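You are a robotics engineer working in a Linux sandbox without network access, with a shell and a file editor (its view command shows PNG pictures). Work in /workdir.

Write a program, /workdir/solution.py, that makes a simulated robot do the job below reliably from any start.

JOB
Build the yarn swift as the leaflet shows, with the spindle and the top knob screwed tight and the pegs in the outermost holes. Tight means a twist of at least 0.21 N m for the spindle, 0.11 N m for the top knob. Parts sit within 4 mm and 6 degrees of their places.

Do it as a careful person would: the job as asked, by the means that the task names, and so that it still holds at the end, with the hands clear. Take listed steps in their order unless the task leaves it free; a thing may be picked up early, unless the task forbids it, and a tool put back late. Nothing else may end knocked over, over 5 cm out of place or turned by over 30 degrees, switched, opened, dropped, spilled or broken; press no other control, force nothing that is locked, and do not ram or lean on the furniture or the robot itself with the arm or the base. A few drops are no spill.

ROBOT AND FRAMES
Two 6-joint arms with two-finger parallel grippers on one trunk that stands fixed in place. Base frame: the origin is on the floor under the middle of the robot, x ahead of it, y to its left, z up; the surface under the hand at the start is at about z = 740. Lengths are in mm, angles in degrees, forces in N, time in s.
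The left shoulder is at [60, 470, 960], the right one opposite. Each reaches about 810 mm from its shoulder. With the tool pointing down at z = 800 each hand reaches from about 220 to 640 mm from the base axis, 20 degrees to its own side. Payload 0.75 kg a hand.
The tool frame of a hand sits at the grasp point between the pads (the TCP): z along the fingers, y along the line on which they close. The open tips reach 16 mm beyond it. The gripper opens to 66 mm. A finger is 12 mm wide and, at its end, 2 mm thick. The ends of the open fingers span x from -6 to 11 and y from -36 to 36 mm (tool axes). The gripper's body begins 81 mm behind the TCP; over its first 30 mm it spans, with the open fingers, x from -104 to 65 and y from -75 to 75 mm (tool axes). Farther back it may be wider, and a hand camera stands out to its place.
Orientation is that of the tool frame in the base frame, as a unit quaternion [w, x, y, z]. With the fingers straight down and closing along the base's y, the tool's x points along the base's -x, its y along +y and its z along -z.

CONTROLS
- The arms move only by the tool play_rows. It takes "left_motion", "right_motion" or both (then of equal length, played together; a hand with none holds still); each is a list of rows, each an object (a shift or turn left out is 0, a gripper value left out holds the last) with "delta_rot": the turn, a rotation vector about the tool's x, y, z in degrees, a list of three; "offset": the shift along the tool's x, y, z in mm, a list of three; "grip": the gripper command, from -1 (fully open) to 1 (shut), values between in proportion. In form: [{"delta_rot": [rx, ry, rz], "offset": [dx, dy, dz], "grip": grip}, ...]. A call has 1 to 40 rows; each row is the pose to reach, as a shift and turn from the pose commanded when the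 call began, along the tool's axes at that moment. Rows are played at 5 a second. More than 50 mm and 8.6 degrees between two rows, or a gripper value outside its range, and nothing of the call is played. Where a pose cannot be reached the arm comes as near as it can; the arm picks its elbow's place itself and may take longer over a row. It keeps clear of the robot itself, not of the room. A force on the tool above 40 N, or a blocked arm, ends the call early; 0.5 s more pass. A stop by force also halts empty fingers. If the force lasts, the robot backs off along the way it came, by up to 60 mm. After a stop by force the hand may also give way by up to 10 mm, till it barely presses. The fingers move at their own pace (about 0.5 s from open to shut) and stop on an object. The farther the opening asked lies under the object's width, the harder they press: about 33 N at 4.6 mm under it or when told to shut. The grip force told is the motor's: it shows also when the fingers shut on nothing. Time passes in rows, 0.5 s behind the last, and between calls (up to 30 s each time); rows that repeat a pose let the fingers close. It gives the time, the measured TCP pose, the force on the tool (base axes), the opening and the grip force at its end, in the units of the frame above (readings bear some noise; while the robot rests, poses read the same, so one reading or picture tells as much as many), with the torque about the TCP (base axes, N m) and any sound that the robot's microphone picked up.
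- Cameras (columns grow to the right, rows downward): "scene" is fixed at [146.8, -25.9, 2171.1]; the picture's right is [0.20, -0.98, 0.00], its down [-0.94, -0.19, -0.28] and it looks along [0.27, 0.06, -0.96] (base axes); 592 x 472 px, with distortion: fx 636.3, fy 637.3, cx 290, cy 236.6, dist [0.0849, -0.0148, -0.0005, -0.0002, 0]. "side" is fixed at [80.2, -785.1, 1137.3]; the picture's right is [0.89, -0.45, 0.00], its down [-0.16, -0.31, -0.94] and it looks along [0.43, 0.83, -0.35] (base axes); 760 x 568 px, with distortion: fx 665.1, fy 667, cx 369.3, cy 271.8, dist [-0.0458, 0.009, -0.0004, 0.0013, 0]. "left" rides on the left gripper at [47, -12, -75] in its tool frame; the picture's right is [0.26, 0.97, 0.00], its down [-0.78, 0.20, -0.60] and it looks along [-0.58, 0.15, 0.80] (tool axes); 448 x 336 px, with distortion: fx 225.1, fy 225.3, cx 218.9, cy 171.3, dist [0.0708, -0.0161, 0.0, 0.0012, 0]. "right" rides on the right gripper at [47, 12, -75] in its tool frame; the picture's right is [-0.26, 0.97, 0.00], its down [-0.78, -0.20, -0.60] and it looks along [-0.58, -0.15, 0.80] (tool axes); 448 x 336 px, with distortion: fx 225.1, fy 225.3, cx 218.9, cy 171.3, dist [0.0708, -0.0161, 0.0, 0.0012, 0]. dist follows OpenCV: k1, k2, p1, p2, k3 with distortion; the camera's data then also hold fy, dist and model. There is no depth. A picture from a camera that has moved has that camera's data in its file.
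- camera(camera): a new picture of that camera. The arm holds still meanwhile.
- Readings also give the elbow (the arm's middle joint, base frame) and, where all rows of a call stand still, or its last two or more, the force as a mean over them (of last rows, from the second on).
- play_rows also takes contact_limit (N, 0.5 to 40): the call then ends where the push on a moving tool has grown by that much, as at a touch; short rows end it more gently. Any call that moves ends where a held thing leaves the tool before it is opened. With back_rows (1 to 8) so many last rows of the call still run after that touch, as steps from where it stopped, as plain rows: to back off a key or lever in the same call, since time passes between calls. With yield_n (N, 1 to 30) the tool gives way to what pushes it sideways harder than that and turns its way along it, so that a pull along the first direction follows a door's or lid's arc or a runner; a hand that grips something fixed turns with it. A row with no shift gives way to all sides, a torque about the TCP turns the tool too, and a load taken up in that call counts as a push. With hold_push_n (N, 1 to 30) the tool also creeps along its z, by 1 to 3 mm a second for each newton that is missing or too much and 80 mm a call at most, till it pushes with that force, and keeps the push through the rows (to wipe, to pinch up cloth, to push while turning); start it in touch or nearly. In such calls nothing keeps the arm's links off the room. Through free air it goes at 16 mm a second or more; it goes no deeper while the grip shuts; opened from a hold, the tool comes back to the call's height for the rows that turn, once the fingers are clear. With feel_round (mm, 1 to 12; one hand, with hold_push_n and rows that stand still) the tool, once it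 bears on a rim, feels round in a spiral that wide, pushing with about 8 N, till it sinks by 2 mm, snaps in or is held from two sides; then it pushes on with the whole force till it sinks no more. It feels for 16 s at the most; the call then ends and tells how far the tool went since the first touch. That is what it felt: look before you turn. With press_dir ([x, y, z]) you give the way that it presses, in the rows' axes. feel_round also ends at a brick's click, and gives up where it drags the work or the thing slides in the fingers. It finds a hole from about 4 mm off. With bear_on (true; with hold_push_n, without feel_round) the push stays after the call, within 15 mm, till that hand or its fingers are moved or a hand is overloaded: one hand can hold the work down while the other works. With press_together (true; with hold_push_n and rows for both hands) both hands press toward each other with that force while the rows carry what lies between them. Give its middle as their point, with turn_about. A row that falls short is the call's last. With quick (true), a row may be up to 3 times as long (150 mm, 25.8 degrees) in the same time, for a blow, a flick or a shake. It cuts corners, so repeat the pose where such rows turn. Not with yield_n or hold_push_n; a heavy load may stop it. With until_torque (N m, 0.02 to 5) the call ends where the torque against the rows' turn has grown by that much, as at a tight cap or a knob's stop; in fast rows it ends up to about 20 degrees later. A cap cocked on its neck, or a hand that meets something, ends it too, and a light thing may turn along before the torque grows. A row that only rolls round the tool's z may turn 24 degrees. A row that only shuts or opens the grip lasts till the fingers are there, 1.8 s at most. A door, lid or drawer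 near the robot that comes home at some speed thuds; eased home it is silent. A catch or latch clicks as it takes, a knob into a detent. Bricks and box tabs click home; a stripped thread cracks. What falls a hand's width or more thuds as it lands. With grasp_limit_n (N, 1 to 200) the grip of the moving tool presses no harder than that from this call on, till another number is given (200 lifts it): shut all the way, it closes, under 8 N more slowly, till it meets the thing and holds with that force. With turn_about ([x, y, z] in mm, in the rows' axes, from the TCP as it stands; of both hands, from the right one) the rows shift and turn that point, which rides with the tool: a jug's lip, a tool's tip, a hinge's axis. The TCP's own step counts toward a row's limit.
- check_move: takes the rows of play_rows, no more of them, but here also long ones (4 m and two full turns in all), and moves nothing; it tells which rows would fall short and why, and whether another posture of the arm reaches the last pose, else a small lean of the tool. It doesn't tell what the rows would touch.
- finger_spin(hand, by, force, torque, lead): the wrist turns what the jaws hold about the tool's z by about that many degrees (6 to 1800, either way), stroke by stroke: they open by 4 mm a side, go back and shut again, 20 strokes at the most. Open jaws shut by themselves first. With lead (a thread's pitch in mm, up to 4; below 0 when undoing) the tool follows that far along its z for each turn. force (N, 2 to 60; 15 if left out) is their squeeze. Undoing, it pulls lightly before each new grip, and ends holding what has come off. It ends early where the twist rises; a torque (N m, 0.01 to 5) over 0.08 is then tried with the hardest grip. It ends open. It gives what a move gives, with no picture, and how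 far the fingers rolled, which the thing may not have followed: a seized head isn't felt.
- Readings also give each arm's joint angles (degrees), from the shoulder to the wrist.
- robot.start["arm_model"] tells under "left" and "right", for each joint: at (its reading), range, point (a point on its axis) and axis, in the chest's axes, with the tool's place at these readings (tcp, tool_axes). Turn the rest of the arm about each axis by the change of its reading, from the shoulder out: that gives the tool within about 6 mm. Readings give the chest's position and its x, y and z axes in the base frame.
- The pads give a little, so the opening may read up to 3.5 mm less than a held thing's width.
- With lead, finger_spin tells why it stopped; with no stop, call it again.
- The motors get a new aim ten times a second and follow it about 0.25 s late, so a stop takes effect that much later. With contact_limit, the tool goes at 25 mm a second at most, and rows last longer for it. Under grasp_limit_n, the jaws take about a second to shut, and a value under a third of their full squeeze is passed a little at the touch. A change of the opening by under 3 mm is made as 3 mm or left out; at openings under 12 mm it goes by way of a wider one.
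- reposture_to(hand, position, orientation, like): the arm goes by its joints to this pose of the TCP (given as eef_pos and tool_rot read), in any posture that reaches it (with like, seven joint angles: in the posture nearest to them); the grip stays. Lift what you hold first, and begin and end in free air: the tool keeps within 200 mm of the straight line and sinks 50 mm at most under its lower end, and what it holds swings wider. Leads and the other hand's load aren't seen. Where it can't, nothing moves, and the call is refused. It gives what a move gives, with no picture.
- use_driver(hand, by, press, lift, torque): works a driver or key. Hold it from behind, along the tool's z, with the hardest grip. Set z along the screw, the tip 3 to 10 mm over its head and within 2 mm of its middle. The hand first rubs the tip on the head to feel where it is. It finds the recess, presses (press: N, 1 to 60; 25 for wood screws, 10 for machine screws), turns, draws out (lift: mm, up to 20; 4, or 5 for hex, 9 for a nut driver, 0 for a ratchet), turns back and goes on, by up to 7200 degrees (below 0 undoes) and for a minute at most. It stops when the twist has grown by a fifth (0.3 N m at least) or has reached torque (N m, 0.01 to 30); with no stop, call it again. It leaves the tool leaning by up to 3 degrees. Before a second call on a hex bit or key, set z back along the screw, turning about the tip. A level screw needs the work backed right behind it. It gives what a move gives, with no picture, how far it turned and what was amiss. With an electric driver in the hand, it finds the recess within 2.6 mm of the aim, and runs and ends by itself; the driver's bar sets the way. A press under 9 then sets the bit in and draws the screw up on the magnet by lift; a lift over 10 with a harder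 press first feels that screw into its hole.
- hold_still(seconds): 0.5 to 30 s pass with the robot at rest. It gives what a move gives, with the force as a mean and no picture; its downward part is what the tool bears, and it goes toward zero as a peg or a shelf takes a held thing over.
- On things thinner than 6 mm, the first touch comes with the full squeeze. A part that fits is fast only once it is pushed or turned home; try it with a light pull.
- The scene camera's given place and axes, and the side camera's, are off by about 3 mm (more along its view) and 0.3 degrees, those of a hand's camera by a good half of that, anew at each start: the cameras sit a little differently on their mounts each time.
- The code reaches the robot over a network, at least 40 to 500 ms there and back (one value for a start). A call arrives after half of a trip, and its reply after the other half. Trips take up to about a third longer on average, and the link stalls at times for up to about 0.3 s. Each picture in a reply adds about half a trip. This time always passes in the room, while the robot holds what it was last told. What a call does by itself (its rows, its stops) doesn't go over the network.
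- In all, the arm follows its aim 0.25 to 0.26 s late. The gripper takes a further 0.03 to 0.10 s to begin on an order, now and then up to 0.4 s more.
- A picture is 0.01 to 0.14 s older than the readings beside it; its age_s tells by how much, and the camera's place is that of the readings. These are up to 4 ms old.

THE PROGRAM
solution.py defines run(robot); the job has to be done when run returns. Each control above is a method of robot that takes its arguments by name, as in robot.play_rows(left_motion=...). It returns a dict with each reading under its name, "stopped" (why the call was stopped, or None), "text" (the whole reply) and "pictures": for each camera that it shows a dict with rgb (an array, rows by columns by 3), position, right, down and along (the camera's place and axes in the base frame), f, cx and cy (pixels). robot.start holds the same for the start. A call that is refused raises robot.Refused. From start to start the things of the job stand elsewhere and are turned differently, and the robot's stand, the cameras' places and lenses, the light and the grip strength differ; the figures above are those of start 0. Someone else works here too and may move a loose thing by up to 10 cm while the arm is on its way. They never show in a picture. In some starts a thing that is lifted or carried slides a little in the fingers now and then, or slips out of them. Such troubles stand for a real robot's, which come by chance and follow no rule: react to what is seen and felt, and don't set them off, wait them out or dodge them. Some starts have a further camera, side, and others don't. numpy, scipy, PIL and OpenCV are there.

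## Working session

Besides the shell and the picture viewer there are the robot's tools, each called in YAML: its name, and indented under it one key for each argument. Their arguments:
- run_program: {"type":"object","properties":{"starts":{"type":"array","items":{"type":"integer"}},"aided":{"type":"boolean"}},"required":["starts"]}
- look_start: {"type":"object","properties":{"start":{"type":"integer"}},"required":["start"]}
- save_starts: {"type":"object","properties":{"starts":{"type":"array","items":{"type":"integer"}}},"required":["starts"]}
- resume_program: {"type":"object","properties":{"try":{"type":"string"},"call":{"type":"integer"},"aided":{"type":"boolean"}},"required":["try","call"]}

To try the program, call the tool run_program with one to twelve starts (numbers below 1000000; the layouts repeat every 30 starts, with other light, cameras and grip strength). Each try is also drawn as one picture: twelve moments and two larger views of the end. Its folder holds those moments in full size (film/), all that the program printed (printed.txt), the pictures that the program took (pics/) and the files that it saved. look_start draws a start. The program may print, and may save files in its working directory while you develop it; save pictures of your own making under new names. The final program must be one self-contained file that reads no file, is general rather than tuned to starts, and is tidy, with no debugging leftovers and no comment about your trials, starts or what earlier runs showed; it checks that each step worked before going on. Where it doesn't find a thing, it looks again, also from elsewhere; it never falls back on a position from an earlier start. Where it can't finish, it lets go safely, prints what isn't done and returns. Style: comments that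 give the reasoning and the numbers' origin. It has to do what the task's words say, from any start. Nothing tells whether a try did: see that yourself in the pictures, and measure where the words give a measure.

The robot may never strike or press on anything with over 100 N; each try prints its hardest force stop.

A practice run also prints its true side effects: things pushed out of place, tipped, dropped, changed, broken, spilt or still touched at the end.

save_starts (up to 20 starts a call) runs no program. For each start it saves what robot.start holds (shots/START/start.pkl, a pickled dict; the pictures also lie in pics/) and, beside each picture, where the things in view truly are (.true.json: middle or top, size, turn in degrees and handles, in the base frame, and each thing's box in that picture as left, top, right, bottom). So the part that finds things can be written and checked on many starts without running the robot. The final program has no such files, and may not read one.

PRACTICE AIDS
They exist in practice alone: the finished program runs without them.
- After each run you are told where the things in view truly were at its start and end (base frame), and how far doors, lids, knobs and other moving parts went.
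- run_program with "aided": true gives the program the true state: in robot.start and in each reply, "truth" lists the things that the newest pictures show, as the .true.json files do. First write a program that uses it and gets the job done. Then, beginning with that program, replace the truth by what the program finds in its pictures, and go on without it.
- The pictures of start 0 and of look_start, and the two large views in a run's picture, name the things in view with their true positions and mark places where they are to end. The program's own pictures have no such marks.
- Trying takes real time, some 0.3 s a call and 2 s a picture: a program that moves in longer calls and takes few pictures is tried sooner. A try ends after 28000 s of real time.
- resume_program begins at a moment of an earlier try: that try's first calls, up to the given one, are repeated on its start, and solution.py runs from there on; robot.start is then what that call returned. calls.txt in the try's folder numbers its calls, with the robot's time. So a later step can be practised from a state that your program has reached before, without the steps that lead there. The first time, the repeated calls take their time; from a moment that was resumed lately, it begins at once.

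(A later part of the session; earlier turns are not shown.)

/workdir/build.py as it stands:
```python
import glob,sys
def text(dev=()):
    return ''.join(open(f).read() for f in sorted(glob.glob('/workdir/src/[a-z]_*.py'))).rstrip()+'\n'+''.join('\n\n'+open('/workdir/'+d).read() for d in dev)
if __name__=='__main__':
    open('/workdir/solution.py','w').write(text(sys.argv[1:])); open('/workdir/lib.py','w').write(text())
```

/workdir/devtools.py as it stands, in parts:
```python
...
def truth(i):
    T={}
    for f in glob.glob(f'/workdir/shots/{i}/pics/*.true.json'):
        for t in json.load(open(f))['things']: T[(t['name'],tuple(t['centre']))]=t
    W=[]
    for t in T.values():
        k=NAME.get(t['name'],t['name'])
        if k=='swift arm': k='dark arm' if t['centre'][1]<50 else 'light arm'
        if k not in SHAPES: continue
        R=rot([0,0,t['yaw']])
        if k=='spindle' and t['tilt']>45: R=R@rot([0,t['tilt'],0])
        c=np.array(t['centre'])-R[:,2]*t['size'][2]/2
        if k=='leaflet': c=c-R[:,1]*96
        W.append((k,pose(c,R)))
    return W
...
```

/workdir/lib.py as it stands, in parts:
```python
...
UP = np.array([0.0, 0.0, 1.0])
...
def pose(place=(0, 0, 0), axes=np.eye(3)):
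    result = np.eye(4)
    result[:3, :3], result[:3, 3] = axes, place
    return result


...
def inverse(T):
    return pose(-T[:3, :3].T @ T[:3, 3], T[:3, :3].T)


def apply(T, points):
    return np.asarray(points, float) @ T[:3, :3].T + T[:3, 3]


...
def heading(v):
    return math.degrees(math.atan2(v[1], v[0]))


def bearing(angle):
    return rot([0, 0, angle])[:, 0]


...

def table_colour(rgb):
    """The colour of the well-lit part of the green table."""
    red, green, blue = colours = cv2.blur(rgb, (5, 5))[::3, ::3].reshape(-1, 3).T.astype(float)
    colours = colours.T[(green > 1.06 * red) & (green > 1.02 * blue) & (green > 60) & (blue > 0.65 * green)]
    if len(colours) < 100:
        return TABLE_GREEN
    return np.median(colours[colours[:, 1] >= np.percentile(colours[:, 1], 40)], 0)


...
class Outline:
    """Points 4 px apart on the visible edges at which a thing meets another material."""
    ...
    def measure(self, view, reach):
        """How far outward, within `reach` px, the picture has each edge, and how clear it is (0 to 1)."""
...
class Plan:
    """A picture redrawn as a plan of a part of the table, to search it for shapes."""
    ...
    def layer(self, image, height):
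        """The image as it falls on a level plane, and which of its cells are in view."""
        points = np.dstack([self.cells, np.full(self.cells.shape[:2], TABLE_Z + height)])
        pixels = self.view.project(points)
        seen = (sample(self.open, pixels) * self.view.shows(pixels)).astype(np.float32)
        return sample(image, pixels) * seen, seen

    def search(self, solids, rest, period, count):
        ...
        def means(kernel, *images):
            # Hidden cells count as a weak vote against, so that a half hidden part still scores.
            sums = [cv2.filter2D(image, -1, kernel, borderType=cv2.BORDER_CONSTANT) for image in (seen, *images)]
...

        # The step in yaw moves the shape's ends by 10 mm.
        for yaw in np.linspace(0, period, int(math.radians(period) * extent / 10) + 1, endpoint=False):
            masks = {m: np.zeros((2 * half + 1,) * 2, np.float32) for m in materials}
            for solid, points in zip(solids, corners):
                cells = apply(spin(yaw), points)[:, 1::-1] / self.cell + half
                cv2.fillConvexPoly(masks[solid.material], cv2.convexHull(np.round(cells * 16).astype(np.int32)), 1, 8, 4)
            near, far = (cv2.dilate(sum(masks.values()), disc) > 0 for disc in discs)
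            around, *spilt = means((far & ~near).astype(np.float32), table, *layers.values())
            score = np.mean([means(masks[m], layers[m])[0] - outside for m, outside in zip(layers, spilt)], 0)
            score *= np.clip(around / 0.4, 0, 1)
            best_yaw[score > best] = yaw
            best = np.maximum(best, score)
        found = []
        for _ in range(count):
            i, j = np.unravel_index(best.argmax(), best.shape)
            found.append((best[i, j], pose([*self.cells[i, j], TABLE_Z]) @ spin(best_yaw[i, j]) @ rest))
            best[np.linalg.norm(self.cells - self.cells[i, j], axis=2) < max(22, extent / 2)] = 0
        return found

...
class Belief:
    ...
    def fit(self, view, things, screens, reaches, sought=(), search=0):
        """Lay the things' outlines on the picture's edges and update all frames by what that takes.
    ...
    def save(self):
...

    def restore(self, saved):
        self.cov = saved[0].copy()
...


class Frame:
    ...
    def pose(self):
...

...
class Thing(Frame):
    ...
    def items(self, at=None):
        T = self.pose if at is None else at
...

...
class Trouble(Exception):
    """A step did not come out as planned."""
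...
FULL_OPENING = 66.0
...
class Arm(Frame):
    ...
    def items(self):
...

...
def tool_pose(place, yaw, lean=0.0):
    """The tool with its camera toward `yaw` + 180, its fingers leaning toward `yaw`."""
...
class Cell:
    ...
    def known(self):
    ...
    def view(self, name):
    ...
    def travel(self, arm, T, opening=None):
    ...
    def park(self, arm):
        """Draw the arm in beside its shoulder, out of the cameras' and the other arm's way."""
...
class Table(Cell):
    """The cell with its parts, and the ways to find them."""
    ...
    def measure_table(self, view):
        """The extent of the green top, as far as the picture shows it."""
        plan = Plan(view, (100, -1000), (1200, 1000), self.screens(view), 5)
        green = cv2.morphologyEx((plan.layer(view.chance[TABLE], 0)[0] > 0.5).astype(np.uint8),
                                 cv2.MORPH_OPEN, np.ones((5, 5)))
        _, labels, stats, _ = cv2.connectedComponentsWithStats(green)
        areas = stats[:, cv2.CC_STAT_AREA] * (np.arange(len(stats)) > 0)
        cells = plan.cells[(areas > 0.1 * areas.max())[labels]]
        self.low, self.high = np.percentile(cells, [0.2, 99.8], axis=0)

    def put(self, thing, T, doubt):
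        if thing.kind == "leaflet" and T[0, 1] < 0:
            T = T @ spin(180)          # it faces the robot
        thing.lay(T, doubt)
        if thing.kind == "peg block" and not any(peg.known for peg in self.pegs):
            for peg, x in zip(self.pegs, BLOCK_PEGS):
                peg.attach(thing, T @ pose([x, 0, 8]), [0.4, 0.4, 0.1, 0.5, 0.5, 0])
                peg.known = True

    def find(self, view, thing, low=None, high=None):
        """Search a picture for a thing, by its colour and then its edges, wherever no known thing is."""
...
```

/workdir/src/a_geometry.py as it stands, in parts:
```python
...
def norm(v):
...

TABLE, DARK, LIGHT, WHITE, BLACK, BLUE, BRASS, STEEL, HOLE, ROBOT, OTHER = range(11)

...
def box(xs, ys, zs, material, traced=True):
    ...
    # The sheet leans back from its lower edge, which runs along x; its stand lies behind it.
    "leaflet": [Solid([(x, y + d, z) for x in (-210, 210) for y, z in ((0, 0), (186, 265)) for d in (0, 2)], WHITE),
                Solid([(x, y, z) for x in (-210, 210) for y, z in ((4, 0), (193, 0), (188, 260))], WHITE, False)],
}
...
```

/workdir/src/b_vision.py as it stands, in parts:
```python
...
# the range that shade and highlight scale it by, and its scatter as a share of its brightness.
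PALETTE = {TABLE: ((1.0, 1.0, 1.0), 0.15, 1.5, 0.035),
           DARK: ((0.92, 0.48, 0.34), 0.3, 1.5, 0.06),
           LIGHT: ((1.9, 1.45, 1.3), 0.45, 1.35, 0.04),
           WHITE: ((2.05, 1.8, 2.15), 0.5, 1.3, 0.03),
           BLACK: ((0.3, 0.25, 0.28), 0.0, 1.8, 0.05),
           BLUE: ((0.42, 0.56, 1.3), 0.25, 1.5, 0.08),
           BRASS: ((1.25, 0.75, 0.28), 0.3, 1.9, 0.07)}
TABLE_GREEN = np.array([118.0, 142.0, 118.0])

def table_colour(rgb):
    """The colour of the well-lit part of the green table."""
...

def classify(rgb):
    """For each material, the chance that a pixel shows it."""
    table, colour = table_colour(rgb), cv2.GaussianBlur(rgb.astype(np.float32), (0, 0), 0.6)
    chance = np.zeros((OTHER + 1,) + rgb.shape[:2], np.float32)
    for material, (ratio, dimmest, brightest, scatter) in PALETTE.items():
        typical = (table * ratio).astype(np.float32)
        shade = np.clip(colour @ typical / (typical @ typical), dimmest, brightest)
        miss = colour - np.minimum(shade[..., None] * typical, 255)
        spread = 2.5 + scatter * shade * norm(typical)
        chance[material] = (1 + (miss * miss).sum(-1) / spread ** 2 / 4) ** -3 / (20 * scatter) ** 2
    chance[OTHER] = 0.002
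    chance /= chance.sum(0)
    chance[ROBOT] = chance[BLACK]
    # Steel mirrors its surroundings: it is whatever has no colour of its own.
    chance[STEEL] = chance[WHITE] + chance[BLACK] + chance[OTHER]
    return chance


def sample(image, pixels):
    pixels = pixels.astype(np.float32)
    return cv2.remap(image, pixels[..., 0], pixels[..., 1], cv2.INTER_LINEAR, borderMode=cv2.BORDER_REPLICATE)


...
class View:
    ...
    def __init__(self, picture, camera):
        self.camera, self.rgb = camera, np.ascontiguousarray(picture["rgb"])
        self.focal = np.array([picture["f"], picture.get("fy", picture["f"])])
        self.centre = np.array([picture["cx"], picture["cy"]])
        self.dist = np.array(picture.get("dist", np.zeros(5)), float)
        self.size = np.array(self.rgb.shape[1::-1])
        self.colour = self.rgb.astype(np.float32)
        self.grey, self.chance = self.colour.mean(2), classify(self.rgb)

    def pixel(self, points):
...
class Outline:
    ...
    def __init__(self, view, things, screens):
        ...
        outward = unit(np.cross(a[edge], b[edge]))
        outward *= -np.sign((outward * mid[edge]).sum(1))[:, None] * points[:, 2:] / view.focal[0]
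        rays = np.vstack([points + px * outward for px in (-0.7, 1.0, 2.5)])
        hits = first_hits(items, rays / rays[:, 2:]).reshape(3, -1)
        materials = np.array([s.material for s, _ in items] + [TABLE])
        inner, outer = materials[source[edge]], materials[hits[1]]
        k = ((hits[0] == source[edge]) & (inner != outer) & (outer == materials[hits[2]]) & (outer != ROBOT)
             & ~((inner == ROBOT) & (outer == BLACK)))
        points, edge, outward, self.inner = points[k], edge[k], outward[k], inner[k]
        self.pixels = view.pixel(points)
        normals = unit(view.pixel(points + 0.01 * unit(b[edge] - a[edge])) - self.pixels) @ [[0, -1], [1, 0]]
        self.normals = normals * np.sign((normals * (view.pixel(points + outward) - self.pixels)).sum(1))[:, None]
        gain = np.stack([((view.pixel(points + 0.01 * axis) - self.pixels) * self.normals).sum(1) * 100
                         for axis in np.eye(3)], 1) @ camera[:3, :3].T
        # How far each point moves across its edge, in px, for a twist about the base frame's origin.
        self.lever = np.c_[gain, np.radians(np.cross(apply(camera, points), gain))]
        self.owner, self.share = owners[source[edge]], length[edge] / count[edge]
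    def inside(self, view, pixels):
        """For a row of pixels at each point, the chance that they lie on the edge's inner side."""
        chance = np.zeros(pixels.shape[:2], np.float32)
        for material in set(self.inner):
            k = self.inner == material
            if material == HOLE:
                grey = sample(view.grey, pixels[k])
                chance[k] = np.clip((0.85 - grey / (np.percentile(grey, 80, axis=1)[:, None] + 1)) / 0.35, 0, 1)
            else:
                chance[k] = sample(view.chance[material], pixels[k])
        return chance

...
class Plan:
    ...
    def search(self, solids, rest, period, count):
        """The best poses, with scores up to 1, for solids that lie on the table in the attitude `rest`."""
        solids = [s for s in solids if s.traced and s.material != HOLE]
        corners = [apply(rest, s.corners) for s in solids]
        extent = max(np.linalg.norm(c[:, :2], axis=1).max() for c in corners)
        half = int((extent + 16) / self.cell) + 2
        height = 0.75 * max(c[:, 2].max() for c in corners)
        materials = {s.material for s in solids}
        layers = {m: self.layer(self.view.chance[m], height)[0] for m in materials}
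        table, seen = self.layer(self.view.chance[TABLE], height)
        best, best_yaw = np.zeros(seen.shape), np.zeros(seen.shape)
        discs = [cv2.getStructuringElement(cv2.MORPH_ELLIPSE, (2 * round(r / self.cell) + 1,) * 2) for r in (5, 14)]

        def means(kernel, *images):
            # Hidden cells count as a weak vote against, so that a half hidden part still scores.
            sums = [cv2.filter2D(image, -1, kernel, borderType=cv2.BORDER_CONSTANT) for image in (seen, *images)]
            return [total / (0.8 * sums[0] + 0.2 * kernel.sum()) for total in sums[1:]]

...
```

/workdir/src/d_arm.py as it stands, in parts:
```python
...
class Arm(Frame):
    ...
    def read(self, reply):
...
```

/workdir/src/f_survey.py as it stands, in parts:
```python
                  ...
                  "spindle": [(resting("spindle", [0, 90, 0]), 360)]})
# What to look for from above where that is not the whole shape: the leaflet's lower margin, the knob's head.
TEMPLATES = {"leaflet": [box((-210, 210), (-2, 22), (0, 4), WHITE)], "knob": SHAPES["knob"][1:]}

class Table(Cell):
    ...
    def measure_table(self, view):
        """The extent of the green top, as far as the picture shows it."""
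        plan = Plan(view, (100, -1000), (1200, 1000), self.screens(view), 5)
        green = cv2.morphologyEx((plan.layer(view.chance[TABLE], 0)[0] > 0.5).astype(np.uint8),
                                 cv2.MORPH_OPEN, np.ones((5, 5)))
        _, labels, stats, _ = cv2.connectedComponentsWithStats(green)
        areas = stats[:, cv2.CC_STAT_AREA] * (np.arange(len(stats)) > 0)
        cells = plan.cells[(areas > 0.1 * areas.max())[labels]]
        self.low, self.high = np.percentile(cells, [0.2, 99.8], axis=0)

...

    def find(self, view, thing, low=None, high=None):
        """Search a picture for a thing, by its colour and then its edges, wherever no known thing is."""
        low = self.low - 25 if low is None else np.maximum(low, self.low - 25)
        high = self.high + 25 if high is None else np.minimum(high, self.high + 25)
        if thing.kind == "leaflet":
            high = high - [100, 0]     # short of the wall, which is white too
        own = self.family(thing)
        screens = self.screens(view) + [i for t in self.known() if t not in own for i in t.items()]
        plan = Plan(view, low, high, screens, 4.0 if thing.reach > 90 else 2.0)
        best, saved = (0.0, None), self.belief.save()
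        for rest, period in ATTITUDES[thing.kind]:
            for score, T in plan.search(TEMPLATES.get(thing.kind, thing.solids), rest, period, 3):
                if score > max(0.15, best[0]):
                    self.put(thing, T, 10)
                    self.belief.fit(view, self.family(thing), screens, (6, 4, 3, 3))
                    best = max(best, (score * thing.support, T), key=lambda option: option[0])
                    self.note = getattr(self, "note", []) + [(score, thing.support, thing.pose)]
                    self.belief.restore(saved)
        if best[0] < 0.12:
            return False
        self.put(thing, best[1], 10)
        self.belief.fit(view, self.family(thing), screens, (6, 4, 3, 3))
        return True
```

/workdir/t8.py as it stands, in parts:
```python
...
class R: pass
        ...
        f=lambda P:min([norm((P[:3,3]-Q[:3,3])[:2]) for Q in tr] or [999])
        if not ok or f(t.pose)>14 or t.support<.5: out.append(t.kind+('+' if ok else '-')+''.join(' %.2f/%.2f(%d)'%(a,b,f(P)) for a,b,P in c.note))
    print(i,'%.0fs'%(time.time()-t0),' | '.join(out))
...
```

```bash
cd /workdir && python3 - <<'EOF'
p='src/b_vision.py'; s=open(p).read()
a=s.index('PALETTE ='); b=s.index('TABLE_GREEN =')
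s=s[:a]+'''PALETTE = [(TABLE, (1.0, 1.0, 1.0), 0.3, 1.5, 0.035),
           (DARK, (0.92, 0.48, 0.34), 0.3, 1.4, 0.06),
           (DARK, (1.15, 0.72, 0.64), 0.8, 1.25, 0.04),       # with a sheen
           (LIGHT, (1.9, 1.45, 1.3), 0.45, 1.35, 0.04),
           (WHITE, (2.05, 1.75, 2.0), 0.5, 1.3, 0.03),
           (BLACK, (0.3, 0.27, 0.28), 0.0, 2.1, 0.04),
           (BLUE, (0.42, 0.56, 1.3), 0.25, 1.5, 0.08),
           (BRASS, (1.25, 0.75, 0.28), 0.3, 1.9, 0.07)]
STRAY = 0.002                          # the likelihood of a colour that fits no material
'''+s[b:]
a=s.index('def classify'); b=s.index('def sample')
s=s[:a]+'''def classify(rgb):
    """For each material, how likely it is to give each pixel's colour."""
    table, colour = table_colour(rgb), cv2.GaussianBlur(rgb.astype(np.float32), (0, 0), 0.6)
    likely = np.zeros((ROBOT + 1,) + rgb.shape[:2], np.float32)
    for material, ratio, dimmest, brightest, scatter in PALETTE:
        typical = (table * ratio).astype(np.float32)
        # Where red is burnt out, the blue channel still tells the shade.
        shade = np.where(colour[..., 0] > 248, colour[..., 2] / typical[2], colour @ typical / (typical @ typical))
        shade = np.clip(shade, dimmest, brightest)
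        miss = colour - np.minimum(shade[..., None] * typical, 255)
        spread = 2.5 + scatter * shade * norm(typical)
        likely[material] += (1 + (miss * miss).sum(-1) / spread ** 2 / 4) ** -3 / (20 * scatter) ** 2
    likely[ROBOT] = likely[BLACK]
    # Steel mirrors its surroundings: it is whatever has no colour of its own.
    likely[STEEL] = likely[WHITE] + likely[BLACK] + STRAY
    return likely


'''+s[b:]
s=s.replace('''        self.grey, self.chance = self.colour.mean(2), classify(self.rgb)
''','''        self.grey, self.likely = self.colour.mean(2), classify(self.rgb)

    def chance(self, material, rival=TABLE):
        """For each pixel, the chance that it shows a material rather than its rival or something stray."""
        return self.likely[material] / (self.likely[material] + self.likely[rival] + STRAY)
''')
s=s.replace("points, edge, outward, self.inner = points[k], edge[k], outward[k], inner[k]","points, edge, outward, self.inner, self.outer = points[k], edge[k], outward[k], inner[k], outer[k]")
s=s.replace('''        for material in set(self.inner):
            k = self.inner == material
''','''        for material, rival in set(zip(self.inner, self.outer)):
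            k = (self.inner == material) & (self.outer == rival)
''').replace("sample(view.chance[material], pixels[k])","sample(view.chance(material, rival), pixels[k])")
s=s.replace("self.view.chance[m]","self.view.chance(m)").replace("self.view.chance[TABLE]","self.view.chance(TABLE, BLACK)")
open(p,'w').write(s)
p='src/a_geometry.py'; s=open(p).read()
s=s.replace("ROBOT, OTHER = range(11)","ROBOT = range(10)")
s=s.replace("((0, 0), (186, 265))","((-96, 0), (90, 265))").replace("((4, 0), (193, 0), (188, 260))","((-92, 0), (97, 0), (92, 260))")
open(p,'w').write(s)
p='src/f_survey.py'; s=open(p).read()
s=s.replace("view.chance[TABLE]","view.chance(TABLE, BLACK)").replace("box((-210, 210), (-2, 22), (0, 4), WHITE)","box((-210, 210), (-96, 96), (0, 2), WHITE)").replace("lower margin","footprint")
s=s.replace('''        low = self.low - 25 if low is None else np.maximum(low, self.low - 25)
        high = self.high + 25 if high is None else np.minimum(high, self.high + 25)
        if thing.kind == "leaflet":
            high = high - [100, 0]     # short of the wall, which is white too
''','''        low, high = np.maximum(low, self.low), np.minimum(high, self.high)
''').replace("low=None, high=None","low=-np.inf, high=np.inf")
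open(p,'w').write(s)
s=open('devtools.py').read().replace("        if k=='leaflet': c=c-R[:,1]*96\n",""); open('devtools.py','w').write(s)
s=open('t8.py').read().replace("if not ok or f(t.pose)>14 or t.support<.5","if not ok or 14<f(t.pose)<999 or t.support<.5"); open('t8.py','w').write(s)
EOF
python3 build.py && python3 t8.py 0 5 10 14 22 27
```

```text
0 11s light arm+ 0.88/0.38(179) 0.82/0.40(101) 0.79/0.42(283) | dark arm+ 0.56/0.34(221) 0.51/0.27(327) 0.51/0.47(432)
5 12s spindle block- | foot bar+ 0.63/0.76(346) 0.59/0.73(284) 0.58/0.73(233)
10 10s leaflet+ 0.48/0.30(149) 0.46/0.53(17) 0.37/0.71(213) | foot bar+ 0.40/0.42(267) 0.38/0.39(427) 0.38/0.65(919) | spindle+ 0.53/0.19(723) 0.53/0.13(783) 0.53/0.56(871) | washer+ 0.53/0.33(290) 0.49/0.39(455) 0.42/0.32(205) | spacer+ 0.44/0.71(236) 0.41/0.81(237) 0.40/0.28(488) | knob+ 0.44/0.50(235) 0.39/0.29(194) 0.37/0.63(568)
14 13s light arm+ 0.46/0.46(92) 0.43/0.92(468) 0.42/0.36(177) | dark arm+ 0.66/0.41(227) 0.65/0.38(358) 0.50/0.14(451) | foot bar+ 0.48/0.76(279) 0.42/0.42(342) 0.41/0.60(1156) | base bar+ 0.43/0.18(597) 0.40/0.43(509) 0.38/0.33(520) | spindle+ 0.49/0.19(690) 0.49/0.28(914) 0.48/0.20(857) | washer+ 0.50/0.34(530) 0.48/0.45(665) 0.44/0.38(171) | washer+ 0.50/0.34(530) 0.44/0.39(171) 0.42/0.41(604)
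22 11s light arm+ 0.60/0.83(428) | dark arm- 0.66/0.04(214) 0.64/0.07(308) 0.45/0.07(147)
27 11s leaflet+ 0.35/0.41(999) 0.32/0.08(999) 0.31/0.44(999) | spindle+ 0.54/0.34(617) 0.54/0.33(546) 0.54/0.36(701)
```

View /workdir/v/a.png

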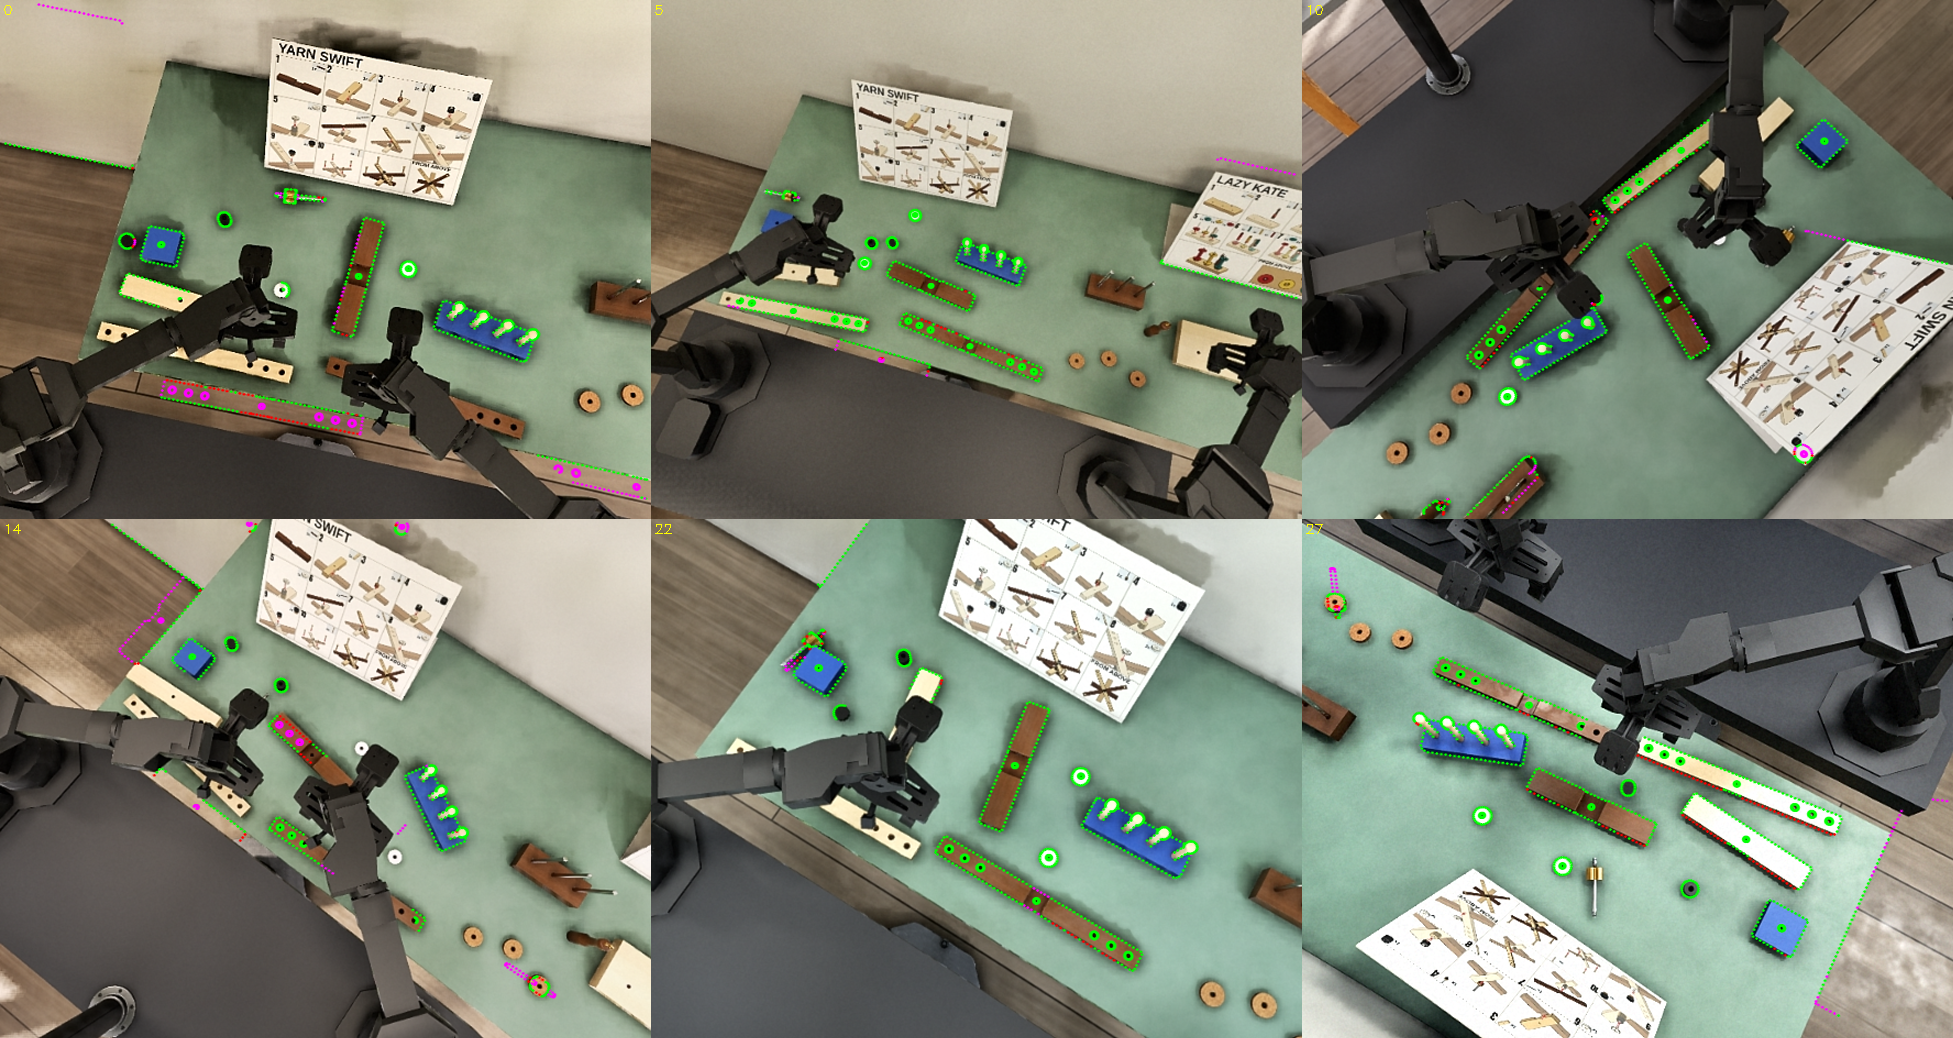

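```bash
cd /workdir && python3 - <<'EOF'
p='src/f_survey.py'; s=open(p).read()
a=s.index('        plan = Plan(view, (100, -1000)'); b=s.index('    def put(')
s=s[:a]+'''        plan = Plan(view, (100, -1000), (1200, 1000), self.screens(view), 5)
        green, seen = plan.layer(is_green(view.colour).astype(np.float32), 0)
        # Its edges run along the base's axes: a row or column of the plan is on it if a sixth of it is green.
        rows, columns = (np.nonzero(green.sum(axis) > seen.sum(axis) / 6 + 3)[0] for axis in (1, 0))
        self.low, self.high = plan.cells[rows[0], columns[0]], plan.cells[rows[-1], columns[-1]]

'''+s[b:]
open(p,'w').write(s)
p='src/b_vision.py'; s=open(p).read()
a=s.index('def table_colour'); b=s.index('    if len(colours) < 100')
s=s[:a]+'''def is_green(colours):
    red, green, blue = np.moveaxis(colours.astype(np.float32), -1, 0)
    return (green > 1.06 * red) & (green > 1.02 * blue) & (green > 60) & (blue > 0.65 * green)


def table_colour(rgb):
    """The colour of the well-lit part of the green table."""
    colours = cv2.blur(rgb, (5, 5))[::3, ::3]
    colours = colours[is_green(colours)]
'''+s[b:]
s=s.replace('''            score = np.mean([means(masks[m], layers[m])[0] - outside for m, outside in zip(layers, spilt)], 0)
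            score *= np.clip(around / 0.4, 0, 1)
''','''            contrasts = [np.maximum(means(masks[m], layers[m])[0] - outside, 0) for m, outside in zip(layers, spilt)]
            score = np.prod(contrasts, 0) ** (1 / len(contrasts)) * np.clip(around / 0.4, 0, 1)
''')
open(p,'w').write(s)
EOF
cat >> src/f_survey.py <<'EOF'
EOF
python3 - <<'EOF'
p='/workdir/src/f_survey.py'; s=open(p).read().rstrip()+'''

    def shown(self, view):
        """The known things of which a picture may show something."""
        camera = inverse(view.camera.pose)
        corner = math.atan(norm(view.size / 2 / view.focal)) + 0.1

        def in_view(thing):
            mid = apply(camera, thing.centre)
            return norm(mid) < thing.reach or math.acos(mid[2] / norm(mid)) < corner + math.asin(thing.reach / norm(mid))

        return [thing for thing in self.known() if in_view(thing)]

    def calibrate(self, arm):
        """Learn an arm's errors from its camera's pictures of the parts, in differing postures, high up."""
        inward, good = -np.sign(arm.shoulder[1]), 0
        # Each view: the arm's swing toward the middle, the distance out, the hand's turn and its lean.
        for swing, out, turn, lean in ((35, 300, 0, 0), (50, 380, 55, 0), (60, 450, -65, 0), (40, 470, 130, 10),
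                                       (20, 350, 45, -15), (65, 340, -20, 15), (45, 400, 0, -20)):
            place = arm.shoulder + bearing(inward * swing) * out + UP * 50
            self.travel(arm, tool_pose(place, inward * (swing + turn), lean), FULL_OPENING)
            view = self.view(arm.side)
            things = [thing for thing in self.shown(view) if thing.kind != "leaflet"]
            screens, saved = self.screens(view) + self.part["leaflet"].items(), self.belief.save()
            # Six degrees of error are 24 px, and a roll moves the picture's corners as much again.
            for roll in (0, -4, 4) if good == 0 else (0,):
                arm.state[5] += roll
                self.belief.fit(view, things, screens, (14, 10, 7, 5, 3, 3), things, 36 if good < 2 else 16)
                seen, expected = sum(t.seen for t in things), sum(t.expected for t in things)
                self.note = (roll, round(seen), round(expected))
                if seen > 40 and seen > 0.55 * expected:
                    good += 1
                    break
                self.belief.restore(saved)
            LOG("calibrate", arm.side, self.note, arm.state[:9]); SHOW(view, things, screens)
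            if good == 4:
                break
        if good < 2:
            raise Trouble("the %s hand's camera does not show the parts as expected" % arm.side)

    def survey(self):
        for arm in self.arms:
            self.park(arm)
        view = self.view("scene")
        self.measure_table(view)
        for thing in self.things:
            if not thing.known:
                self.note = []
                ok = self.find(view, thing)
                LOG("find", thing.kind, ok, [(round(float(a), 2), round(float(b), 2), P[:2, 3].round()) for a, b, P in self.note])
        SHOW(view, self.known(), self.screens(view))
        for arm in (self.right, self.left):
            self.calibrate(arm)
            self.park(arm)


'''
open(p,'w').write(s)
EOF
cat > dev_log.py <<'EOF'
import pickle as _pickle, os as _os, time as _time, traceback as _tb
np.set_printoptions(precision=2, suppress=True, linewidth=220)
_DEV = {"n": 0, "clock": 0, "dir": ".", "calls": 0}


def LOG(*a):
    with open(_DEV["dir"] + "/log.txt", "a") as f:
        print("[%d %.0f]" % (_DEV["calls"], _DEV["clock"]), *[round(x, 2) if isinstance(x, float) else x for x in a], file=f)


def SHOW(view, things, screens, scale=1.4):
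    im = ((view.rgb[..., ::-1] / 255.) ** .75 * 255).astype(np.uint8)
    im = cv2.resize(im, None, fx=scale, fy=scale, interpolation=cv2.INTER_CUBIC)
    if things:
        o = Outline(view, things, screens)
        if len(o.owner):
            e, w = o.measure(view, 3)
            for p, r, w in zip(o.pixels, e, w):
                cv2.circle(im, tuple(np.round(((p + .5) * scale - .5) * 16).astype(int)), 12,
                           (0, 255, 0) if abs(r) < 1.3 and w > .3 else (0, 0, 255) if w > .3 else (255, 0, 255), -1, cv2.LINE_AA, 4)
    cv2.imwrite(_DEV["dir"] + "/fit%03d_%d.jpg" % (_DEV["calls"], _DEV["n"]), im)
    _DEV["n"] += 1


class Recorder:
    def __init__(self, robot):
        self._r, self.start, self.Refused = robot, robot.start, robot.Refused
        self._f = open("calls.pkl", "wb")
        _pickle.dump(robot.start, self._f)

    def __getattr__(self, name):
        def f(**kw):
            r = getattr(self._r, name)(**kw)
            _DEV["calls"] += 1
            _DEV["n"] = 0
            _DEV["clock"] = r.get("clock", _DEV["clock"])
            _pickle.dump((name, kw, r), self._f)
            self._f.flush()
            if r.get("stopped"):
                LOG("STOPPED", name, r["stopped"])
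            return r
        return f


_run = run


def run(robot):
    t = _time.process_time()
    try:
        _run(robot if getattr(robot, "offline", False) else Recorder(robot))
    except Exception:
        LOG(_tb.format_exc())
        print(_tb.format_exc()[-600:])
    LOG("cpu", _time.process_time() - t)
EOF
cat > x1.py <<'EOF'
def run(robot):
    c = Table(robot)
    c.survey()
    for t in c.known():
        LOG(t.kind, t.centre, heading(t.pose[:3, 0]))
    for a in c.arms:
        LOG(a.side, a.lag.T)
EOF
python3 - <<'EOF'
s=open('/workdir/build.py').read()
s=s.replace("open('/workdir/lib.py','w').write(text())","open('/workdir/lib.py','w').write(text(sys.argv[1:]))")
open('/workdir/build.py','w').write(s)
EOF
python3 build.py x1.py dev_log.py && python3 t8.py 0 5 10 14 22 27
```

```text
0 8s leaflet+ 0.54/0.26(999) 0.46/0.36(999) 0.40/0.31(999)
5 11s spindle block-
10 10s leaflet+ 0.48/0.30(148) 0.46/0.53(17) 0.37/0.71(212) | light arm+ 0.59/0.71(68) 0.56/0.62(109) 0.47/0.50(216) | spindle+ 0.49/0.57(870) 0.37/0.12(777) 0.37/0.14(719) | washer+ 0.52/0.33(289) 0.50/0.39(455) 0.41/0.17(231) | spacer+ 0.57/0.52(171) 0.44/0.71(235) 0.43/0.81(235) | knob+ 0.59/0.61(170) 0.44/0.36(230) 0.38/0.33(193)
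14 10s light arm+ 0.47/0.24(139) 0.47/0.13(253) 0.43/0.92(468) | dark arm+ 0.66/0.42(225) 0.65/0.40(351) 0.52/0.16(444) | base bar+ 0.43/0.12(621) 0.43/0.35(554) 0.28/0.07(719) | spindle+ 0.49/0.34(726) 0.46/0.44(876) 0.43/0.35(777) | washer+ 0.50/0.34(531) 0.44/0.37(234) 0.44/0.38(171) | washer+ 0.50/0.34(530) 0.49/0.47(173) 0.45/0.27(204)
22 8s light arm+ 0.61/0.84(430) | dark arm- 0.66/0.05(210) 0.65/0.10(307) 0.46/0.05(144) | knob+ 0.47/0.33(238) 0.41/0.35(238) 0.40/0.41(223)
27 10s leaflet+ 0.32/0.08(999) 0.27/0.46(999) 0.27/0.05(999) | light arm+ 0.74/0.63(426) 0.70/0.66(12) 0.68/0.41(197) | dark arm+ 0.67/0.20(194) 0.54/0.14(320) 0.45/0.11(141) | base bar+ 0.55/0.66(613) 0.40/0.21(598) 0.38/0.12(542) | knob+ 0.60/0.71(65) 0.57/0.60(30) 0.52/0.93(14)
```

run_program:
  starts: [0,10,14,27]

```text
start 0: the program ran to its end; ended at 71 s after 25 calls; force stops 0; side effects: none; picture: runs/007_start0/film.png
truly, at the start (base frame, mm): swift base bar middle [537.0, -28.0, 752.0], turned -5.0 degrees; swift foot bar middle [411.0, 321.0, 752.0], turned -95.0 degrees; spacer middle [605.0, 277.0, 750.0], turned -145.0 degrees; thick washer middle [575.0, -128.0, 744.0], turned -133.0 degrees; swift arm middle [320.0, -199.0, 749.0], turned -97.0 degrees; swift arm middle [315.0, 267.0, 749.0], turned -92.0 degrees; thick washer middle [477.0, 124.0, 744.0], turned 101.0 degrees; yarn peg middle [486.0, -227.0, 807.0], turned -100.0 degrees; yarn peg middle [478.0, -274.0, 807.0], turned -100.0 degrees; yarn peg middle [470.0, -321.0, 807.0], turned -100.0 degrees; yarn peg middle [462.0, -369.0, 807.0], turned -100.0 degrees; spindle middle [685.0, 126.0, 755.0], turned -85.0 degrees; top knob middle [514.0, 465.0, 752.0], turned -21.0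 degrees; spindle block middle [518.0, 390.0, 754.0], turned -90.0 degrees; peg block middle [474.0, -298.0, 755.0], turned -100.0 degrees
truly, at the end (base frame, mm): swift base bar middle [537.0, -28.0, 752.0], turned -5.0 degrees; swift foot bar middle [411.0, 321.0, 752.0], turned -95.0 degrees; spacer middle [605.0, 277.0, 750.0], turned -145.0 degrees; thick washer middle [575.0, -128.0, 744.0], turned -133.0 degrees; swift arm middle [320.0, -199.0, 749.0], turned -97.0 degrees; swift arm middle [315.0, 267.0, 749.0], turned -92.0 degrees; thick washer middle [477.0, 124.0, 744.0], turned 101.0 degrees; yarn peg middle [486.0, -227.0, 807.0], turned -100.0 degrees; yarn peg middle [478.0, -274.0, 807.0], turned -100.0 degrees; yarn peg middle [470.0, -321.0, 807.0], turned -100.0 degrees; yarn peg middle [462.0, -369.0, 807.0], turned -100.0 degrees; spindle middle [685.0, 126.0, 755.0], turned -85.0 degrees; top knob middle [514.0, 465.0, 752.0], turned -21.0 degrees; cork brake ring middle [378.0, -680.0, 744.0], turned -90.0 degrees; cork brake ring middle [408.0, -600.0, 744.0], turned -90.0 degrees; cork brake ring middle [378.0, -520.0, 744.0], turned -90.0 degrees

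start 10: the program ran to its end; ended at 71 s after 25 calls; force stops 0; side effects: none; picture: runs/007_start10/film.png
truly, at the start (base frame, mm): swift base bar middle [432.0, 13.0, 752.0], turned -13.0 degrees; swift foot bar middle [306.0, 372.0, 752.0], turned -88.0 degrees; spacer middle [415.0, 301.0, 750.0], turned -51.0 degrees; thick washer middle [347.0, -357.0, 744.0], turned -85.0 degrees; swift arm middle [228.0, -163.0, 749.0], turned 96.0 degrees; swift arm middle [219.0, 261.0, 749.0], turned -96.0 degrees; thick washer middle [410.0, 185.0, 744.0], turned 105.0 degrees; yarn peg middle [360.0, -139.0, 807.0], turned -104.0 degrees; yarn peg middle [348.0, -186.0, 807.0], turned -104.0 degrees; yarn peg middle [337.0, -233.0, 807.0], turned -104.0 degrees; yarn peg middle [325.0, -279.0, 807.0], turned -104.0 degrees; spindle middle [513.0, 261.0, 755.0], turned -79.0 degrees; top knob middle [342.0, 149.0, 752.0], turned -99.0 degrees; leaflet middle [698.0, 166.0, 873.0], turned -90.0 degrees; peg block middle [342.0, -209.0, 755.0], turned -104.0 degrees; spindle block middle [418.0, 490.0, 754.0], turned -90.0 degrees
truly, at the end (base frame, mm): swift base bar middle [432.0, 13.0, 752.0], turned -13.0 degrees; swift foot bar middle [306.0, 372.0, 752.0], turned -88.0 degrees; spacer middle [415.0, 301.0, 750.0], turned -51.0 degrees; thick washer middle [347.0, -357.0, 744.0], turned -85.0 degrees; swift arm middle [228.0, -163.0, 749.0], turned 96.0 degrees; swift arm middle [219.0, 261.0, 749.0], turned -96.0 degrees; thick washer middle [410.0, 185.0, 744.0], turned 105.0 degrees; yarn peg middle [360.0, -139.0, 807.0], turned -104.0 degrees; yarn peg middle [348.0, -186.0, 807.0], turned -104.0 degrees; yarn peg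 middle [337.0, -233.0, 807.0], turned -104.0 degrees; yarn peg middle [325.0, -279.0, 807.0], turned -104.0 degrees; spindle middle [513.0, 261.0, 755.0], turned -79.0 degrees; top knob middle [342.0, 149.0, 752.0], turned -99.0 degrees; yarn guide post middle [408.0, -590.0, 808.0], turned -90.0 degrees; cork brake ring middle [278.0, -580.0, 744.0], turned -90.0 degrees; steel rod middle [486.0, -528.0, 836.0], turned -90.0 degrees

start 14: the program ran to its end; ended at 79 s after 25 calls; force stops 0; side effects: none; picture: runs/007_start14/film.png
truly, at the start (base frame, mm): swift base bar middle [447.0, 10.0, 752.0], turned 81.0 degrees; swift foot bar middle [362.0, 363.0, 752.0], turned 93.0 degrees; spacer middle [544.0, 177.0, 750.0], turned -22.0 degrees; thick washer middle [368.0, -287.0, 744.0], turned 44.0 degrees; swift arm middle [271.0, -216.0, 749.0], turned -88.0 degrees; swift arm middle [270.0, 250.0, 749.0], turned -97.0 degrees; thick washer middle [532.0, -76.0, 744.0], turned 16.0 degrees; yarn peg middle [550.0, -234.0, 807.0], turned -120.0 degrees; yarn peg middle [526.0, -275.0, 807.0], turned -120.0 degrees; yarn peg middle [502.0, -317.0, 807.0], turned -120.0 degrees; yarn peg middle [478.0, -358.0, 807.0], turned -120.0 degrees; spindle middle [454.0, 194.0, 755.0], turned -7.0 degrees; top knob middle [555.0, 340.0, 752.0], turned -82.0 degrees; peg block middle [514.0, -296.0, 755.0], turned -120.0 degrees
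truly, at the end (base frame, mm): swift base bar middle [447.0, 10.0, 752.0], turned 81.0 degrees; swift foot bar middle [362.0, 363.0, 752.0], turned 93.0 degrees; spacer middle [544.0, 177.0, 750.0], turned -22.0 degrees; thick washer middle [368.0, -287.0, 744.0], turned 44.0 degrees; swift arm middle [271.0, -216.0, 749.0], turned -88.0 degrees; swift arm middle [270.0, 250.0, 749.0], turned -97.0 degrees; thick washer middle [532.0, -76.0, 744.0], turned 16.0 degrees; yarn peg middle [550.0, -234.0, 807.0], turned -120.0 degrees; yarn peg middle [526.0, -275.0, 807.0], turned -120.0 degrees; yarn peg middle [502.0, -317.0, 807.0], turned -120.0 degrees; yarn peg middle [478.0, -358.0, 807.0], turned -120.0 degrees; spindle middle [454.0, 194.0, 755.0], turned -7.0 degrees; top knob middle [555.0, 340.0, 752.0], turned -82.0 degrees; cork brake ring middle [328.0, -680.0, 744.0], turned -90.0 degrees; cork brake ring middle [358.0, -600.0, 744.0], turned -90.0 degrees; yarn guide post middle [458.0, -690.0, 808.0], turned -90.0 degrees

start 27: the program ran to its end; ended at 69 s after 26 calls; force stops 0; side effects: none; picture: runs/007_start27/film.png
truly, at the start (base frame, mm): swift base bar middle [442.0, 87.0, 752.0], turned -86.0 degrees; swift foot bar middle [357.0, 368.0, 752.0], turned -95.0 degrees; spacer middle [485.0, 322.0, 750.0], turned -157.0 degrees; thick washer middle [557.0, -84.0, 744.0], turned 28.0 degrees; swift arm middle [324.0, -125.0, 749.0], turned 95.0 degrees; swift arm middle [269.0, 307.0, 749.0], turned -84.0 degrees; thick washer middle [564.0, 96.0, 744.0], turned -88.0 degrees; yarn peg middle [417.0, -104.0, 807.0], turned -69.0 degrees; yarn peg middle [435.0, -149.0, 807.0], turned -69.0 degrees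; yarn peg middle [452.0, -194.0, 807.0], turned -69.0 degrees; yarn peg middle [469.0, -239.0, 807.0], turned -69.0 degrees; spindle middle [568.0, 168.0, 755.0], turned 30.0 degrees; top knob middle [376.0, 132.0, 752.0], turned 172.0 degrees; peg block middle [443.0, -171.0, 755.0], turned -69.0 degrees
truly, at the end (base frame, mm): swift base bar middle [442.0, 87.0, 752.0], turned -86.0 degrees; swift foot bar middle [357.0, 368.0, 752.0], turned -95.0 degrees; spacer middle [485.0, 322.0, 750.0], turned -157.0 degrees; thick washer middle [557.0, -84.0, 744.0], turned 28.0 degrees; swift arm middle [324.0, -125.0, 749.0], turned 95.0 degrees; swift arm middle [269.0, 307.0, 749.0], turned -84.0 degrees; thick washer middle [564.0, 96.0, 744.0], turned -88.0 degrees; yarn peg middle [417.0, -104.0, 807.0], turned -69.0 degrees; yarn peg middle [435.0, -149.0, 807.0], turned -69.0 degrees; yarn peg middle [452.0, -194.0, 807.0], turned -69.0 degrees; yarn peg middle [469.0, -239.0, 807.0], turned -69.0 degrees; spindle middle [568.0, 168.0, 755.0], turned 30.0 degrees; top knob middle [376.0, 132.0, 752.0], turned 172.0 degrees; cork brake ring middle [328.0, -580.0, 744.0], turned -90.0 degrees; yarn guide post middle [458.0, -590.0, 808.0], turned -90.0 degrees; cork brake ring middle [358.0, -500.0, 744.0], turned -90.0 degrees
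```

```bash
cd /workdir && ls -la --time-style=full-iso runs/007_start*/log.txt | awk '{print $7,$9}'; cut -c1-170 runs/007_start10/log.txt; grep -h -E "calibrate|cpu" runs/007_start27/log.txt | cut -c1-120; python3 mont.py v/a.png 2 1 runs/007_start{0,10,14,27}/$(cd runs/007_start0; ls fit*|head -1)
```

```text
23:49:44.753701501 runs/007_start0/log.txt
23:49:45.234314873 runs/007_start10/log.txt
23:49:48.539094246 runs/007_start14/log.txt
23:49:43.713393283 runs/007_start27/log.txt
[0 0] find leaflet True [(0.48, 0.3, array([805.,  63.])), (0.46, 0.53, array([692., 182.])), (0.37, 0.66, array([740., 364.]))]
[0 0] find peg block True [(0.76, 0.92, array([ 341., -201.]))]
[0 0] find spindle block True [(0.85, 0.94, array([413., 496.]))]
[0 0] find light arm True [(0.75, 0.81, array([216., 268.])), (0.63, 0.07, array([297., 455.])), (0.61, 0.57, array([226., 378.]))]
[0 0] find dark arm True [(0.87, 0.75, array([ 227., -155.])), (0.72, 0.43, array([218., -59.]))]
[0 0] find foot bar True [(0.91, 0.96, array([303., 380.]))]
[0 0] find base bar True [(0.94, 0.98, array([430.,  21.]))]
[0 0] find spindle True [(0.6, 0.72, array([501., 323.])), (0.5, 0.57, array([ 415., -553.]))]
[0 0] find washer True [(0.81, 1.0, array([407., 193.]))]
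[0 0] find washer True [(0.73, 1.0, array([ 346., -349.]))]
[0 0] find spacer True [(0.9, 1.0, array([412., 309.]))]
[0 0] find knob True [(0.68, 1.0, array([340., 156.]))]
[0 0] calibrate right (0, 178, 201) [ 0.07  0.3  -0.28  1.6  -0.6   3.09  1.34  1.55  0.36]
[0 0] calibrate right (0, 364, 471) [ 1.09  0.46 -0.41  1.32 -0.97  4.45 -0.11  0.04  0.18]
[0 0] calibrate right (0, 273, 318) [-0.36  0.54 -0.23  0.97 -1.14  2.72 -2.75  2.65  0.44]
[0 0] calibrate right (0, 348, 431) [-0.01  0.2   0.1   0.81 -1.46  3.15 -1.96  2.75  1.78]
[0 0] calibrate left (0, 294, 351) [-0.82 -0.42  0.14  0.75  0.43 -1.75 -1.06  1.82  0.02]
[0 0] calibrate left (0, 275, 384) [-0.57 -0.37  0.11  0.75  0.43 -1.42 -1.17  2.43  0.02]
[0 0] calibrate left (0, 318, 360) [-0.56 -0.18  0.08  0.72  0.22 -1.43 -1.59  2.95  0.44]
[0 0] calibrate left (0, 326, 469) [-0.64 -0.06 -0.1   0.67  0.46 -1.55 -2.07  3.02 -0.39]
[0 0] leaflet [742.28 361.02 872.5 ] -147.23
[0 0] peg block [ 345.63 -205.05  755.  ] 76.57
[0 0] spindle block [415.96 495.47 754.01] 0.54
[0 0] light arm [218.51 263.85 749.  ] 84.73
[0 0] dark arm [ 232.08 -159.39  749.02] 96.17
[0 0] foot bar [305.27 375.65 752.02] 92.11
[0 0] base bar [433.64  17.55 752.  ] 167.24
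[0 0] spindle [512.98 267.68 754.75] 107.8
[0 0] washer [409.99 189.79 744.01] 0.15
[0 0] washer [ 350.72 -353.74  744.01] 0.07
[0 0] spacer [414.81 305.99 750.  ] -0.46
[0 0] knob [342.74 153.45 752.  ] 0.22
[0 0] peg [ 328.82 -275.26  806.99] 76.57
[0 0] peg [ 339.89 -228.37  806.99] 76.57
[0 0] peg [ 351.13 -181.7   807.  ] 76.57
[0 0] peg [ 362.24 -134.98  807.  ] 76.57
[0 0] left [[ 0.54 -0.16 -0.47 -0.35  0.26  0.78]
 [ 0.05  0.72  0.23  0.37  0.05  0.29]]
[0 0] right [[ 0.54 -0.27 -0.44 -0.61  0.08  0.76]
 [ 0.14  0.65  0.15  0.31  0.05  0.34]]
[0 0] cpu 11.22
[0 0] calibrate right (0, 232, 303) [ 0.55  0.29 -0.37  0.05 -1.21  1.8   1.47  1.89  0.39]
[0 0] calibrate right (0, 351, 431) [ 0.17  0.12 -0.34  0.21 -0.83  1.3   2.18  2.36  0.31]
[0 0] calibrate right (0, 314, 424) [-0.09  0.06 -0.2   0.01 -0.69  1.03  2.16  3.54  0.08]
[0 0] calibrate right (0, 205, 353) [ 0.02  0.   -0.06 -0.11 -0.91  1.18  2.21  3.65  0.88]
[0 0] calibrate left (0, 267, 347) [-1.95 -0.21 -0.03  3.05 -0.47 -0.49  0.35  1.66 -0.01]
[0 0] calibrate left (0, 285, 392) [-2.2  -0.17 -0.05  3.24 -0.46 -0.76  0.34  1.85  0.07]
[0 0] calibrate left (0, 220, 410) [-2.2  -0.17 -0.05  3.24 -0.46 -0.76  0.34  1.85  0.07]
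[0 0] calibrate left (0, 202, 322) [-1.73 -0.22 -0.03  3.29 -0.54 -0.26  1.25  2.8   0.26]
[0 0] calibrate left (0, 295, 386) [-1.38 -0.14 -0.19  3.29 -0.45  0.17  2.05  4.06 -0.26]
[0 0] cpu 10.78
```

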